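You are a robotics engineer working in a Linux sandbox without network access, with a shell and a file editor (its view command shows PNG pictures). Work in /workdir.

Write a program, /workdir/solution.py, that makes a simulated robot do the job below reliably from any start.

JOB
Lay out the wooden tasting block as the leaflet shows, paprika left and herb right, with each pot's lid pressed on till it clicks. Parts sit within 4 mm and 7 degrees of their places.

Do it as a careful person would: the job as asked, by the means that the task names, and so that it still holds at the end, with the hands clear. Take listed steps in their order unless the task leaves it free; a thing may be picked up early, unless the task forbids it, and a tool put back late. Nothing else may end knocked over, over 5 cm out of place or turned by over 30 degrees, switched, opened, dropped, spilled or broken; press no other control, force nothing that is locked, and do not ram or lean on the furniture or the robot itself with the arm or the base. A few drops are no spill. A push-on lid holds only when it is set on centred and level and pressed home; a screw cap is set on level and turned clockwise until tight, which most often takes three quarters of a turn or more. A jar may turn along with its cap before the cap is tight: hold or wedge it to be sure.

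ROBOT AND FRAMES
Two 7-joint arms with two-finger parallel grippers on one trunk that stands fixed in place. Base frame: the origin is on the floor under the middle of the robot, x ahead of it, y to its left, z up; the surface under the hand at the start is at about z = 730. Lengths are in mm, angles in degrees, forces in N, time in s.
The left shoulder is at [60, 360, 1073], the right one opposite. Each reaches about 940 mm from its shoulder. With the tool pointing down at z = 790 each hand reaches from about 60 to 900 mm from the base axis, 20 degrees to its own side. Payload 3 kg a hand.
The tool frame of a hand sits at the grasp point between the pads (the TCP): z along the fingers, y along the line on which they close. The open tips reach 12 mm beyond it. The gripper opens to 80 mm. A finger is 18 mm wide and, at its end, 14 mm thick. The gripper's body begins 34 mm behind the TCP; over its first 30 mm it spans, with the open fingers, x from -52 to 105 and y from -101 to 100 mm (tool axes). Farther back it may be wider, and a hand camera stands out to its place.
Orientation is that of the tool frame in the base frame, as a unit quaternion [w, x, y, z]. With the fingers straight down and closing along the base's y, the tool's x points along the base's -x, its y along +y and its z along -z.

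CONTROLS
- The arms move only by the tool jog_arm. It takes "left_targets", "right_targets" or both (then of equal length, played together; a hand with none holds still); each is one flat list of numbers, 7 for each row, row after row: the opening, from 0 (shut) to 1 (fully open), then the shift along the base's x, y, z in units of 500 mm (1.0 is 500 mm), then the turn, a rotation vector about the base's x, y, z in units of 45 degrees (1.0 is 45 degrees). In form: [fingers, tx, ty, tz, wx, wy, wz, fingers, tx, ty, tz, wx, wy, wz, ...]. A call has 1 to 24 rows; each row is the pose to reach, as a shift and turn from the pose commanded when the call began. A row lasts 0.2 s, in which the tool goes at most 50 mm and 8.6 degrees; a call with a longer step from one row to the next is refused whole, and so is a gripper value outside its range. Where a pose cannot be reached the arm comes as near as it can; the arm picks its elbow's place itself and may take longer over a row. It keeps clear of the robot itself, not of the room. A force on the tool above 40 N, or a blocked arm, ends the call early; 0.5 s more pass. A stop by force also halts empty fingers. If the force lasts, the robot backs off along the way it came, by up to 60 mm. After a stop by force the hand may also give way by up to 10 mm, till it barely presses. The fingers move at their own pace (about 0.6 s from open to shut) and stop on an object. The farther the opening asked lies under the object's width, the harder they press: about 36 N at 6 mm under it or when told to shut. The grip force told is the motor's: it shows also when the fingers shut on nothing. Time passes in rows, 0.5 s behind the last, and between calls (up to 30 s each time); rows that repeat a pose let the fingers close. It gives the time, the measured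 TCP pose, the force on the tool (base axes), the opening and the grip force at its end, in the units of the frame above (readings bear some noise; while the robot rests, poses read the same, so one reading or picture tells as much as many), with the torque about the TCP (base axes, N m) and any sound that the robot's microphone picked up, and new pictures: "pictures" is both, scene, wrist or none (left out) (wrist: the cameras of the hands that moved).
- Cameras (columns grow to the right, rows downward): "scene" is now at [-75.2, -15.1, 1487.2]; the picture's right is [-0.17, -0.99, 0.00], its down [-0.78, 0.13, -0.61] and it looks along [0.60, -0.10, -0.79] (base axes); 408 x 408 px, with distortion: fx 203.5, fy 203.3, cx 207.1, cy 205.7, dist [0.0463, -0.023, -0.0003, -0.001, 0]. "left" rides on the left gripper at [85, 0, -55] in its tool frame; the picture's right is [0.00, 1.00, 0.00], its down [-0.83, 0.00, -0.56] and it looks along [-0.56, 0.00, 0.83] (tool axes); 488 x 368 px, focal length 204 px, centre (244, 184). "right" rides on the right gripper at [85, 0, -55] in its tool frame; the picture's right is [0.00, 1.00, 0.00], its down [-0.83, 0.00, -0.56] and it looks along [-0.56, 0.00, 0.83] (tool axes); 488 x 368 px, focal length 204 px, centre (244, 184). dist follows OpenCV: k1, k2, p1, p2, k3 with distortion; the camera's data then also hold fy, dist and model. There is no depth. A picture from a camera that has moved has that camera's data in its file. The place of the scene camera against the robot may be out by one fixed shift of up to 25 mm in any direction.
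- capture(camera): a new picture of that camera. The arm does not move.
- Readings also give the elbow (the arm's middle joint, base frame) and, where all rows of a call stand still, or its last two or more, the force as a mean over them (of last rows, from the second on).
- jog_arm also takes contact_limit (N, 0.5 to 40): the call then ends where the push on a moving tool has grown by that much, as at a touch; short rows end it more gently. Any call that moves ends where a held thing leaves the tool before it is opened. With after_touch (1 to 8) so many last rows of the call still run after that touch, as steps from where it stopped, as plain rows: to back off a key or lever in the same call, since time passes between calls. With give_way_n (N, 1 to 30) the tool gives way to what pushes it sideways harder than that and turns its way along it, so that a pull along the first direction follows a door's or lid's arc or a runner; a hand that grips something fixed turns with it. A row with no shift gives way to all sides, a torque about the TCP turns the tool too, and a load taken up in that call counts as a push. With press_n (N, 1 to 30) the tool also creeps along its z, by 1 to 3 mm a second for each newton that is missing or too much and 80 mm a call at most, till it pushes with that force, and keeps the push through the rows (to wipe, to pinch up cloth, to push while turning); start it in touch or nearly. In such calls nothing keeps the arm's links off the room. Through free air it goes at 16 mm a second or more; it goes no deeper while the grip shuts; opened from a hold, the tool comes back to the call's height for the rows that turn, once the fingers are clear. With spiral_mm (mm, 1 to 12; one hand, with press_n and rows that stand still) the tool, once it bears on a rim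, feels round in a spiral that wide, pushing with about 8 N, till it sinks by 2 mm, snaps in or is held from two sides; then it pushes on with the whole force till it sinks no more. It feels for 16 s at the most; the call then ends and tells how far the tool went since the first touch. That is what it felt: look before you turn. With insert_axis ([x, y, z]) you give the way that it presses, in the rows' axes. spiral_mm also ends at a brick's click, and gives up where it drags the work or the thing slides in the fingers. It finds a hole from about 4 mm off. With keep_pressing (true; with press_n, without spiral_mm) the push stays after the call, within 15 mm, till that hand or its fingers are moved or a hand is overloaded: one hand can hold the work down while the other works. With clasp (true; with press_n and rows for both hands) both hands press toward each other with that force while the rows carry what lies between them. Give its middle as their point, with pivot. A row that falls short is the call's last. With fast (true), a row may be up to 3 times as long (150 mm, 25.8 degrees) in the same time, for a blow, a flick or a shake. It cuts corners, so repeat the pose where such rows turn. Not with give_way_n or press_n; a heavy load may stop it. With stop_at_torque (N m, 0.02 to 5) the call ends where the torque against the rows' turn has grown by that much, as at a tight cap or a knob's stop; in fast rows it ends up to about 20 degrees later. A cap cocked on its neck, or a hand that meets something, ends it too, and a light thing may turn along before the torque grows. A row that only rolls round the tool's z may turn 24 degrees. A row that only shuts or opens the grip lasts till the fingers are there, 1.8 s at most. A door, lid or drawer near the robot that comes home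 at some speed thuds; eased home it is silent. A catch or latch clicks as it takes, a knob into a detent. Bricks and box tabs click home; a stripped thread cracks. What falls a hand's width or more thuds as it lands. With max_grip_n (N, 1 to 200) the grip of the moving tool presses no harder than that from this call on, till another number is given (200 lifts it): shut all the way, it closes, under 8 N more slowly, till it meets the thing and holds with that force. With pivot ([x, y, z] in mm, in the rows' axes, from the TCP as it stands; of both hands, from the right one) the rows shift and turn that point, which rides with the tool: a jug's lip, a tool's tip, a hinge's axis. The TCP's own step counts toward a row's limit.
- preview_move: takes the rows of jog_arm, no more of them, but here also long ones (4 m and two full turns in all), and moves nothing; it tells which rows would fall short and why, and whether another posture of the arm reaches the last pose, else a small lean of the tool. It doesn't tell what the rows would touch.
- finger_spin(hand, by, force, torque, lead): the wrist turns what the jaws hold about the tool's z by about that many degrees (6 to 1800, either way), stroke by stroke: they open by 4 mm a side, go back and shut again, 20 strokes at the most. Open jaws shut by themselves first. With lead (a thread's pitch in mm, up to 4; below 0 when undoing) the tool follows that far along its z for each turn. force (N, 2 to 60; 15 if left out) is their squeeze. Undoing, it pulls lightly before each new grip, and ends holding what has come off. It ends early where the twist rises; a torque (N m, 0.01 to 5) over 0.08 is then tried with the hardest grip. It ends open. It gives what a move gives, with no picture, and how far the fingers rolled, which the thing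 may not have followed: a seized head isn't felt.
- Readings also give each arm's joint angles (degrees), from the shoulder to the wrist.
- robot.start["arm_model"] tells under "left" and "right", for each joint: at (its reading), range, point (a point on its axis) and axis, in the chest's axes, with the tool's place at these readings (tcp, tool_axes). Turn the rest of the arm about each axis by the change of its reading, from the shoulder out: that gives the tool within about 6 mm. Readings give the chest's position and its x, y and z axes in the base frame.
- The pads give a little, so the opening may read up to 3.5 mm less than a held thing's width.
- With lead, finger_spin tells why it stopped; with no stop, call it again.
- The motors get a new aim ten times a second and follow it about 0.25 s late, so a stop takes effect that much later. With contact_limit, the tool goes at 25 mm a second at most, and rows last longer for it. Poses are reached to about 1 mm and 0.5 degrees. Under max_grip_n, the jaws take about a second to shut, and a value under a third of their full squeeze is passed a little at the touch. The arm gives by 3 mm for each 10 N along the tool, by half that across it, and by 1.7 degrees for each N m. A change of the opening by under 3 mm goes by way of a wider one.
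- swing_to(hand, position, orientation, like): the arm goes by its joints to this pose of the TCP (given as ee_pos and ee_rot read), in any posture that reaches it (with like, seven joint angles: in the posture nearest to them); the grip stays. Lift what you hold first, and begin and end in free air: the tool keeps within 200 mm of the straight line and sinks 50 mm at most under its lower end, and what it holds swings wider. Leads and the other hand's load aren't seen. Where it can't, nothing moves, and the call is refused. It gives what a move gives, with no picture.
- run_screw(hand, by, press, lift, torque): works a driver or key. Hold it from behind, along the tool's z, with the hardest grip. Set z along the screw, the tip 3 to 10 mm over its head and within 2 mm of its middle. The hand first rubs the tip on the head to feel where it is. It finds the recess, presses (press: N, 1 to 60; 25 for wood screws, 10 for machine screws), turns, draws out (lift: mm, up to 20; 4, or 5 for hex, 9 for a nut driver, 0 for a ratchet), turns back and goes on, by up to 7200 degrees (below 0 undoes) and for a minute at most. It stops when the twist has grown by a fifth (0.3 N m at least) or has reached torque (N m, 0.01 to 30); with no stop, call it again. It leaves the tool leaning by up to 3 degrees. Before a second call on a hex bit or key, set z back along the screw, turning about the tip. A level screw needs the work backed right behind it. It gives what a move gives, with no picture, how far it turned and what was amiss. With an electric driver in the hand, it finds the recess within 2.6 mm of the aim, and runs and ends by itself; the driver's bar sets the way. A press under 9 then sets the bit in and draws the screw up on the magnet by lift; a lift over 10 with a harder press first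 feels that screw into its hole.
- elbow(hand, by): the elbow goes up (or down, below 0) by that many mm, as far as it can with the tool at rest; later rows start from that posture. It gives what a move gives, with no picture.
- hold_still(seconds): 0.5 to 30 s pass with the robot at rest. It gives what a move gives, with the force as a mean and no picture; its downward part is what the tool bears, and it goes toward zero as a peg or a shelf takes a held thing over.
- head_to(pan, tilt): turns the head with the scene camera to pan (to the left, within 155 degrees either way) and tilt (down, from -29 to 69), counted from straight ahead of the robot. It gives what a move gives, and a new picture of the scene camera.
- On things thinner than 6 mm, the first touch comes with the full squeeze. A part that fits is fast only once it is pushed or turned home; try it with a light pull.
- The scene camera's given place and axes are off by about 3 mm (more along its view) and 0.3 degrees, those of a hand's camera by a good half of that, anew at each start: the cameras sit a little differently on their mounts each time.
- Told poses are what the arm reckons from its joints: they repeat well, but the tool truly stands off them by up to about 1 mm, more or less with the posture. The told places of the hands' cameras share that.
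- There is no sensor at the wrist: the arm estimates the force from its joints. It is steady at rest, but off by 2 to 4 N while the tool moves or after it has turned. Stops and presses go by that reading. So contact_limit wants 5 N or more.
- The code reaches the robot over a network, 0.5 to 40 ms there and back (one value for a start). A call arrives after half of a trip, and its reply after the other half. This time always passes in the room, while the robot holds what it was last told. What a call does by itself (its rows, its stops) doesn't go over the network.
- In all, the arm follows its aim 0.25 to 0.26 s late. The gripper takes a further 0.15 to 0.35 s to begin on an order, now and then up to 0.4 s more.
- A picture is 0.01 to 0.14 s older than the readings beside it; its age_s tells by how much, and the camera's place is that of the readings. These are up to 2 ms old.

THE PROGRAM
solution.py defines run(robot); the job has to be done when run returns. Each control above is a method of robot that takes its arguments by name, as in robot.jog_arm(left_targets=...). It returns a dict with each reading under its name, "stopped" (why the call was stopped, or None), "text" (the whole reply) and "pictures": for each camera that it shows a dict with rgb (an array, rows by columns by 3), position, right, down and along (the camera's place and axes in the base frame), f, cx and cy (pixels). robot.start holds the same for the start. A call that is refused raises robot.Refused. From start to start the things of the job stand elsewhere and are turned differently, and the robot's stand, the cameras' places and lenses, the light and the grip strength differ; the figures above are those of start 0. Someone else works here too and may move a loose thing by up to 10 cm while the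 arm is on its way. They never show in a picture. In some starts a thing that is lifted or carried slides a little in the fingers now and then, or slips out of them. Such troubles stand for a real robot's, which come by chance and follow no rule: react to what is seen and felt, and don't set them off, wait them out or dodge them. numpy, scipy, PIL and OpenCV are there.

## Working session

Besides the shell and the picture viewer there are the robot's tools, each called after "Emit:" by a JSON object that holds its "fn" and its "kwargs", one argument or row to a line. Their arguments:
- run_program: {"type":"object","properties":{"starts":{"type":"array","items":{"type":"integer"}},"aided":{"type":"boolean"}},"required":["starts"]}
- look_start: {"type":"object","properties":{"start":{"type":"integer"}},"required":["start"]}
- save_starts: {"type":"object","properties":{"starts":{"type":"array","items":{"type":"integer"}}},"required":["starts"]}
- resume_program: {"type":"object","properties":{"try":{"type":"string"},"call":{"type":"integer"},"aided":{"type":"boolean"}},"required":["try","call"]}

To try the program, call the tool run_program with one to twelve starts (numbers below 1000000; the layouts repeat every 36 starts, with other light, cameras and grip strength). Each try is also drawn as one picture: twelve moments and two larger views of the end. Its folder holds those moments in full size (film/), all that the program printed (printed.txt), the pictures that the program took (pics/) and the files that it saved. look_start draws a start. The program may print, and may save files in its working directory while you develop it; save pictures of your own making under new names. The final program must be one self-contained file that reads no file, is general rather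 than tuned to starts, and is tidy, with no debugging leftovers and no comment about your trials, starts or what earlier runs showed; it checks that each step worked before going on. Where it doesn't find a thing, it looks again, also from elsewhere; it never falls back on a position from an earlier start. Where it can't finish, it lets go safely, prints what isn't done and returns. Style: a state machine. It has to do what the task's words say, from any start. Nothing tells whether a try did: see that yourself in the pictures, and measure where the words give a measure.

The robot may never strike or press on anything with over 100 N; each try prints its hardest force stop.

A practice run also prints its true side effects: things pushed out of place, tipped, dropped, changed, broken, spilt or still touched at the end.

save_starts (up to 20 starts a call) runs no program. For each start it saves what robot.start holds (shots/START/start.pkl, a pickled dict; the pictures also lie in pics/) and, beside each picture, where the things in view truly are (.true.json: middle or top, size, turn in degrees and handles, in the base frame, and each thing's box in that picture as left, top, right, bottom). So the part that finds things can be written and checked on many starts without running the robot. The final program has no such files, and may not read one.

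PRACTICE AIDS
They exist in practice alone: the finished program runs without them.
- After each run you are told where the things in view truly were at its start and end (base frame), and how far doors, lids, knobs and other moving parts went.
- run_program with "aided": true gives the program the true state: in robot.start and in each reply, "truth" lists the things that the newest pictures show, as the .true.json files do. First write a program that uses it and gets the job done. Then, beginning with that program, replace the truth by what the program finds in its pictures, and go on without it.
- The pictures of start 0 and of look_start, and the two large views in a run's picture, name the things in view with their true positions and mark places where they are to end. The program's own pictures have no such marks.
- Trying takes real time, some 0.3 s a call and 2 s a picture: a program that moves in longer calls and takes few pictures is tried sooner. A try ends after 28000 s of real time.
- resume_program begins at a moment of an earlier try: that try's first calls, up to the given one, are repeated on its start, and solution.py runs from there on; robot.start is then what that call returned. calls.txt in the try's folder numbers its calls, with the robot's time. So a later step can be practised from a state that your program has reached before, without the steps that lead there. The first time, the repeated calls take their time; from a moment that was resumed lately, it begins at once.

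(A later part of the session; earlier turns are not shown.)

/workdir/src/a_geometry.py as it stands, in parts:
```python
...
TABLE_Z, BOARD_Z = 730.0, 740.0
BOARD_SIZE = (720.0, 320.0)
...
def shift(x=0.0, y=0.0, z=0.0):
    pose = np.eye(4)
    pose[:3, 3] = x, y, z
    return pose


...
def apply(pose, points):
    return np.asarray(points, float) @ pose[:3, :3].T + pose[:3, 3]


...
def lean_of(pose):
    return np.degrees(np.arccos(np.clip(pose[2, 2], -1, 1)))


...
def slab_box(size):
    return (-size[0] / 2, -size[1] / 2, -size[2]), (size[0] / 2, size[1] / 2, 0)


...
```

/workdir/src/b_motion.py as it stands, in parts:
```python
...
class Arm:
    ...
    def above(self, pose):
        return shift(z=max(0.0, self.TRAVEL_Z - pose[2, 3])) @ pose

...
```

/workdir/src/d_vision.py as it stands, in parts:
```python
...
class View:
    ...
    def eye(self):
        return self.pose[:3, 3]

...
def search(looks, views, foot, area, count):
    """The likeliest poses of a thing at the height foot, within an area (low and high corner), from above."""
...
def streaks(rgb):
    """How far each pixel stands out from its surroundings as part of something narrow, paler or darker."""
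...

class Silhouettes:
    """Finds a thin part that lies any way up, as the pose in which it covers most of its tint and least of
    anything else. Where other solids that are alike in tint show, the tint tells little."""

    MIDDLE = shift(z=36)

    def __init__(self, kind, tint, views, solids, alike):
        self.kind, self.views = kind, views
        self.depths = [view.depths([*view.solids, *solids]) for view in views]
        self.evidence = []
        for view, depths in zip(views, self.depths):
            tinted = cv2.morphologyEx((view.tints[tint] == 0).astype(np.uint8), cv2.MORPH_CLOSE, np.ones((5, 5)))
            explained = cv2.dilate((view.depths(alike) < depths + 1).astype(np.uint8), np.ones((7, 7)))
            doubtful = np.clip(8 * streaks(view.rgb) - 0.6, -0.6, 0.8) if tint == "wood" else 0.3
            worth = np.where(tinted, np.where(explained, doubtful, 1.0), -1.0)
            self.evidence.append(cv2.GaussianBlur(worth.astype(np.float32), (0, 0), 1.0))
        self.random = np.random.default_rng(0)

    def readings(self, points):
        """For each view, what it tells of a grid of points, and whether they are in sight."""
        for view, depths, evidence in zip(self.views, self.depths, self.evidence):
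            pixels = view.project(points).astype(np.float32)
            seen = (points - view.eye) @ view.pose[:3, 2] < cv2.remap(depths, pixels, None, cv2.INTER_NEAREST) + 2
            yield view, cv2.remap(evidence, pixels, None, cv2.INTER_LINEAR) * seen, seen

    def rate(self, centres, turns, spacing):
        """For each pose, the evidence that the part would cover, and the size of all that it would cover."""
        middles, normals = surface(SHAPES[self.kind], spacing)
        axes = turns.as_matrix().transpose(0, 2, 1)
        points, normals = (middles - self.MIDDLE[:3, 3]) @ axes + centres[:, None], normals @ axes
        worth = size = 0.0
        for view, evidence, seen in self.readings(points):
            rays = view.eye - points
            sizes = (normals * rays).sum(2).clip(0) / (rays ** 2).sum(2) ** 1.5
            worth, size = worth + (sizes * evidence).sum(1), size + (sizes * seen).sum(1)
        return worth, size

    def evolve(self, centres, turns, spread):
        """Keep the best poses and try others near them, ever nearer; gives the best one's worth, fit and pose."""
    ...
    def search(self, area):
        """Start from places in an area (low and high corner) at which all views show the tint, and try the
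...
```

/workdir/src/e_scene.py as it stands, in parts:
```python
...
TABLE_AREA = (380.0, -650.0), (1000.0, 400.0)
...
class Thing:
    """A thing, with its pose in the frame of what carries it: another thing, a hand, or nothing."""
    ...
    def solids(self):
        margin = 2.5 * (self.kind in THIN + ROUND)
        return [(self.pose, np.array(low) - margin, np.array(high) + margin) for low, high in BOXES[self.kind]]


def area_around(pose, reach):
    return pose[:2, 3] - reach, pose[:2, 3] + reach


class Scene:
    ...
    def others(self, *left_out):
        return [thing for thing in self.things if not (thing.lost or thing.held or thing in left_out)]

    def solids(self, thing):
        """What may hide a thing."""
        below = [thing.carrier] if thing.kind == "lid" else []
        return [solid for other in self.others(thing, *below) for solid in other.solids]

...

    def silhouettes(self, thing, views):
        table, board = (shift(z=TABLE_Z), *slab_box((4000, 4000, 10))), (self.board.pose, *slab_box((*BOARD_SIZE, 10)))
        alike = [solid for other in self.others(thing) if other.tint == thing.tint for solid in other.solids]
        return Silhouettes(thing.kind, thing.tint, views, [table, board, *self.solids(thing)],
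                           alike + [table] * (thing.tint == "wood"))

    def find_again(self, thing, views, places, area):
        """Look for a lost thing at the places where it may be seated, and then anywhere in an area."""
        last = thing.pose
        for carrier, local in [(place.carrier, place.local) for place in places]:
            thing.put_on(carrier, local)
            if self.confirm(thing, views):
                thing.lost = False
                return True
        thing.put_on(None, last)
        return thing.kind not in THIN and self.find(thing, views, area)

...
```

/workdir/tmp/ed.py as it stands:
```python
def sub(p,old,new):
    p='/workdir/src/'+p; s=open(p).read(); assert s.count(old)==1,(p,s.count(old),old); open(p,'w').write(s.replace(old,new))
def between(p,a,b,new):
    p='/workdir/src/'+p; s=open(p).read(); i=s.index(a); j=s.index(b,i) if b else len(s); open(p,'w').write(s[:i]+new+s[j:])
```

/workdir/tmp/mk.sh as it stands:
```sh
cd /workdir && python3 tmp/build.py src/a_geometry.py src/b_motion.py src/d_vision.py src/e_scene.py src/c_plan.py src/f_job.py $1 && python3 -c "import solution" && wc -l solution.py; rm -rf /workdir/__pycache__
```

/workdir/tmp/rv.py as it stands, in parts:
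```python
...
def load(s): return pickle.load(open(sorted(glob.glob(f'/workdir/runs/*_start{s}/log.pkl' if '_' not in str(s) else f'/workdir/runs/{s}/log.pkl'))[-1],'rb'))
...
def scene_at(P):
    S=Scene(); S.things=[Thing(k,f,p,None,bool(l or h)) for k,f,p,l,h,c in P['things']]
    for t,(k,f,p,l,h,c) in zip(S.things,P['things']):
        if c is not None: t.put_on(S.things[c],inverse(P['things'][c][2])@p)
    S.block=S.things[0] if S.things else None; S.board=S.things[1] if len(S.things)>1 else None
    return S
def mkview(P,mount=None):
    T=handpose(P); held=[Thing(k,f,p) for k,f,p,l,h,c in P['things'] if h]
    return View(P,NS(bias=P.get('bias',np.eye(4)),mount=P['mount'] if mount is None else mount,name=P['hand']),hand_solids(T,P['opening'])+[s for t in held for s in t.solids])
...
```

View /workdir/tmp/v.png

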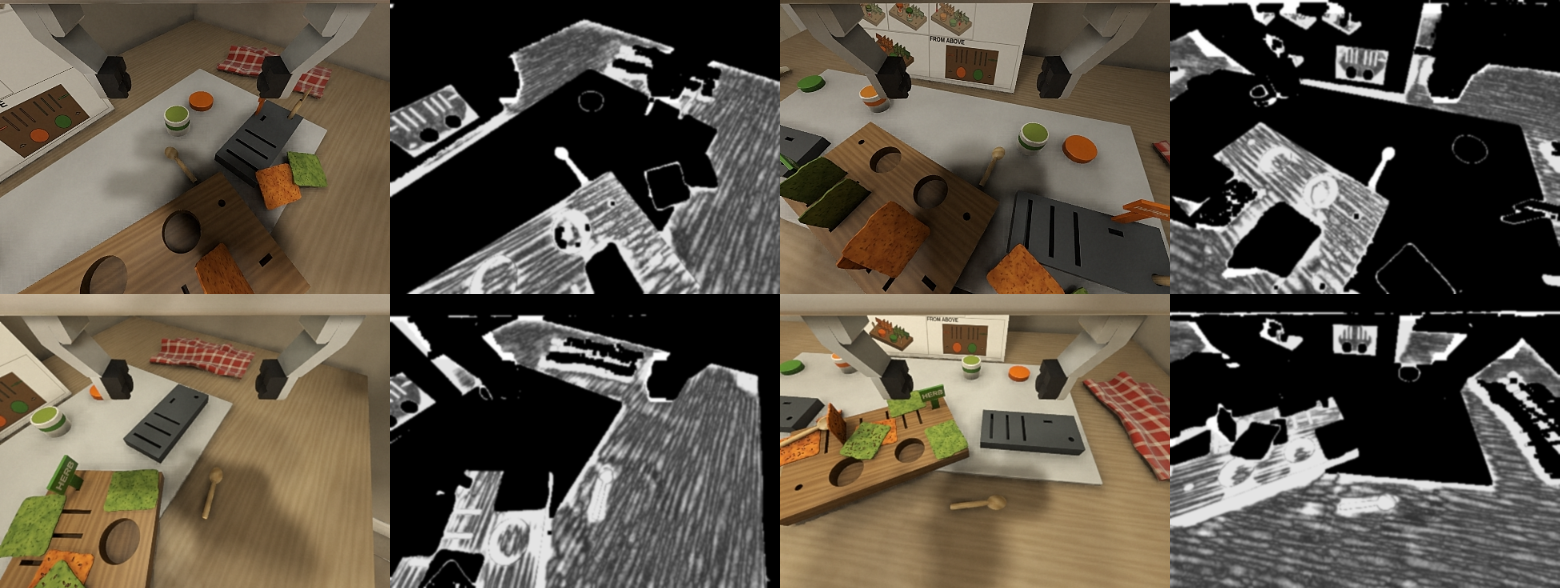

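```bash
cd /workdir/tmp && python3 - <<'E'
from ed import *
between('d_vision.py','class Silhouettes:','    def readings','''class Silhouettes:
    """Finds a thin part that lies any way up, as the pose in which it rests on the ground and covers most of its
    tint and least of anything else. Where solids of the same tint (alike) show, the tint tells little."""

    MIDDLE = shift(z=36)

    def __init__(self, kind, tint, views, solids, alike, ground):
        self.kind, self.views, self.ground = kind, views, ground
        self.depths = [view.depths([*view.solids, *solids]) for view in views]
        self.evidence = []
        for view, depths in zip(views, self.depths):
            tinted = cv2.morphologyEx((view.tints[tint] == 0).astype(np.uint8), cv2.MORPH_CLOSE, np.ones((5, 5)))
            explained = cv2.dilate((view.depths(alike) < depths + 1).astype(np.uint8), np.ones((7, 7)))
            doubtful = 0.3
            if tint == "wood":
                standing_out = streaks(view.rgb).clip(0, 0.3) / 0.3
                doubtful = 1.5 * (standing_out - cv2.GaussianBlur(standing_out, (0, 0), 12))
                doubtful = np.where(cv2.erode(tinted, np.ones((7, 7))), doubtful, 0.0)
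            worth = np.where(tinted, np.where(explained, doubtful, 1.0), -1.0)
            self.evidence.append(cv2.GaussianBlur(worth.astype(np.float32), (0, 0), 1.0))
        self.random = np.random.default_rng(0)

''')
sub('d_vision.py','''        return worth, size

''','''        hovering = (points[:, ::5, 2] - self.ground(points[:, ::5])).min(1)
        return worth - size * (hovering - 2).clip(0, 20) / 20, size

''')
between('e_scene.py','    def silhouettes(','    def find_again','''    def ground(self, points):
        """The height of the highest thing at each point, as seen from above."""
        heights = np.full(points.shape[:-1], TABLE_Z)
        for pose, low, high in [self.board_solid] + [solid for thing in self.others() for solid in thing.solids]:
            if lean_of(pose) < 20:
                x, y = np.moveaxis((points[..., :2] - pose[:2, 3]) @ pose[:2, :2], -1, 0)
                over = (low[0] < x) & (x < high[0]) & (low[1] < y) & (y < high[1])
                heights = np.maximum(heights, over * (pose[2, 3] + high[2]))
        return heights

    @property
    def board_solid(self):
        return self.board.pose, *slab_box((*BOARD_SIZE, BOARD_Z - TABLE_Z))

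    def silhouettes(self, thing, views):
        table = shift(z=TABLE_Z), *slab_box((4000, 4000, 10))
        alike = [solid for other in self.others(thing) if other.tint == thing.tint for solid in other.solids]
        return Silhouettes(thing.kind, thing.tint, views, [table, self.board_solid, *self.solids(thing)],
                           alike + [table] * (thing.tint == "wood"), self.ground)

''')
E
OMP_NUM_THREADS=1 python3 d2.py
```

```text
19:16 paprika cracker q0.56 err [-1.9 -3.6 -3.2] tilt 6 7 8.5s
19:26 herb cracker q0.44 err [-1.5 -2.3  2.8] tilt 30 30 9.3s
3:11 paprika cracker q0.91 err [-1.  -0.2  0.2] tilt 90 93 8.9s
3:21 paprika cracker q0.81 err [-1.2  1.8  4.4] tilt 33 27 9.6s
3:31 herb cracker q0.91 err [-1.4 -0.1  1.1] tilt 90 90 8.9s
3:63 herb sign q0.75 err [-0.6  0.6  1.1] tilt 0 0 5.2s
3:73 spoon q0.62 err [-1.1  1.7 -0.7] tilt 84 88 3.9s
4:16 paprika cracker q0.47 err [-0.1 -1.2  0.2] tilt 0 1 9.5s
4:26 herb cracker q0.83 err [-0.1 -1.6 -0.8] tilt 108 110 9.6s
4:36 herb cracker q0.59 err [ 0.6  0.1 -0.5] tilt 23 23 7.7s
4:46 herb sign q0.70 err [-0.6 -0.5  1.7] tilt 37 37 4.1s
4:56 spoon q0.80 err [-0.8 -0.8 -1.9] tilt 0 2 3.1s
6:16 paprika cracker q0.88 err [ 0.8  0.9 -1.1] tilt 67 64 8.5s
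6:26 herb cracker q0.43 err [-1.1  3.3  4.1] tilt 32 29 7.6s
6:96 herb sign q0.82 err [0.7 0.2 0.9] tilt 90 90 4.5s
6:106 spoon q0.63 err [-0.2  0.1 -1.3] tilt 3 5 4.6s
7:11 paprika cracker q0.88 err [ 2.2 -0.4 -1.7] tilt 102 108 9.0s
7:21 paprika cracker q0.53 err [ 0.4 -1.2  0.4] tilt 35 30 9.9s
7:31 herb cracker q0.90 err [ 1.7 -0.3 -0. ] tilt 107 111 9.5s
7:41 paprika sign q0.74 err [ 1.5 -0.2 -1.5] tilt 0 1 5.7s
7:51 spoon q0.74 err [-0.5  0.8 -0.1] tilt 92 94 3.9s
8:11 paprika cracker q0.80 err [-0.  -0.9 -0.9] tilt 2 2 9.5s
8:21 paprika cracker q0.90 err [ 0.6 -1.   1.9] tilt 90 86 10.0s
8:28 herb cracker q0.87 err [ 1.   0.1 -2.8] tilt 91 93 9.9s
8:35 herb cracker q0.88 err [-0.1  0.2 -1.2] tilt 90 85 8.7s
8:42 herb cracker q0.90 err [-73.4 -90.9  -0.6] tilt 90 91 7.4s
8:49 paprika sign q0.73 err [ 0.1 -0.8  0. ] tilt 118 119 3.9s
8:59 spoon q0.47 err [0.4 0.3 1.1] tilt 90 90 3.4s
8:66 spoon q0.48 err [-4.6  3.2  5.8] tilt 92 101 3.2s
```

```bash
cd /workdir/tmp && cat > d4.py <<'E'
from d1 import *
from multiprocessing import Pool
def one(s):
    L=load(s); out=[]
    idx=[i for i,P in enumerate(L) if P['tag']=='inspect'][:3]; sv=[i for i,P in enumerate(L) if P['tag']=='survey'][:3]
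    first=[i for i,P in enumerate(L) if P['tag'].startswith('approach')][0]
    for name,ii,S,area in (('ins',idx,scene_at(L[idx[0]]),None),('sur',sv,scene_at(L[first]),TABLE_AREA)):
        V=[mkview(L[i],[P for P in L if P['hand']==L[i]['hand']][-1]['mount']) for i in ii]; area=area or area_around(S.block.pose,200)
        for kind,fl in (('cracker','paprika'),('cracker','herb'),('sign','paprika'),('sign','herb'),('spoon',None)):
            pose,q=S.silhouettes(Thing(kind,fl,np.eye(4)),V).search(area)
            out.append(f"{name}-{kind[:2]}{(fl or ' ')[0]} {q:.2f}"+(str(apply(pose,[0,0,35]).round()) if q>0.33 else ''))
    return f'{s} '+' '.join(out)
if __name__=='__main__':
    for r in Pool(2).imap(one,[237,238,239,240,241,242,244,229]): print(r)
E
OMP_NUM_THREADS=1 python3 d4.py
```

```text
237 ins-crp 0.13 ins-crh 0.09 ins-sip 0.21 ins-sih 0.20 ins-sp  0.23 sur-crp 0.29 sur-crh 0.27 sur-sip 0.39[955. -93. 753.] sur-sih 0.31 sur-sp  0.45[ 631. -253.  772.]
238 ins-crp 0.13 ins-crh 0.21 ins-sip 0.20 ins-sih 0.21 ins-sp  0.22 sur-crp 0.30 sur-crh 0.13 sur-sip 0.23 sur-sih 0.24 sur-sp  0.44[ 694. -257.  767.]
239 ins-crp 0.14 ins-crh 0.10 ins-sip 0.19 ins-sih 0.21 ins-sp  0.25 sur-crp 0.19 sur-crh 0.31 sur-sip 0.32 sur-sih 0.33[898. -75. 743.] sur-sp  0.34[ 586. -117.  780.]
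240 ins-crp 0.21 ins-crh 0.20 ins-sip 0.20 ins-sih 0.21 ins-sp  0.30 sur-crp 0.25 sur-crh 0.27 sur-sip 0.32 sur-sih 0.30 sur-sp  0.31
241 ins-crp 0.14 ins-crh 0.18 ins-sip 0.20 ins-sih 0.22 ins-sp  0.15 sur-crp 0.14 sur-crh 0.19 sur-sip 0.27 sur-sih 0.35[881. -16. 760.] sur-sp  0.31
242 ins-crp 0.12 ins-crh 0.12 ins-sip 0.20 ins-sih 0.18 ins-sp  0.22 sur-crp 0.27 sur-crh 0.20 sur-sip 0.30 sur-sih 0.16 sur-sp  0.31
244 ins-crp 0.19 ins-crh 0.12 ins-sip 0.20 ins-sih 0.21 ins-sp  0.32 sur-crp 0.25 sur-crh 0.22 sur-sip 0.24 sur-sih 0.28 sur-sp  0.33
229 ins-crp 0.09 ins-crh 0.10 ins-sip 0.23 ins-sih 0.21 ins-sp  0.26 sur-crp 0.14 sur-crh 0.13 sur-sip 0.17 sur-sih 0.27 sur-sp  0.36[ 597. -136.  770.]
```

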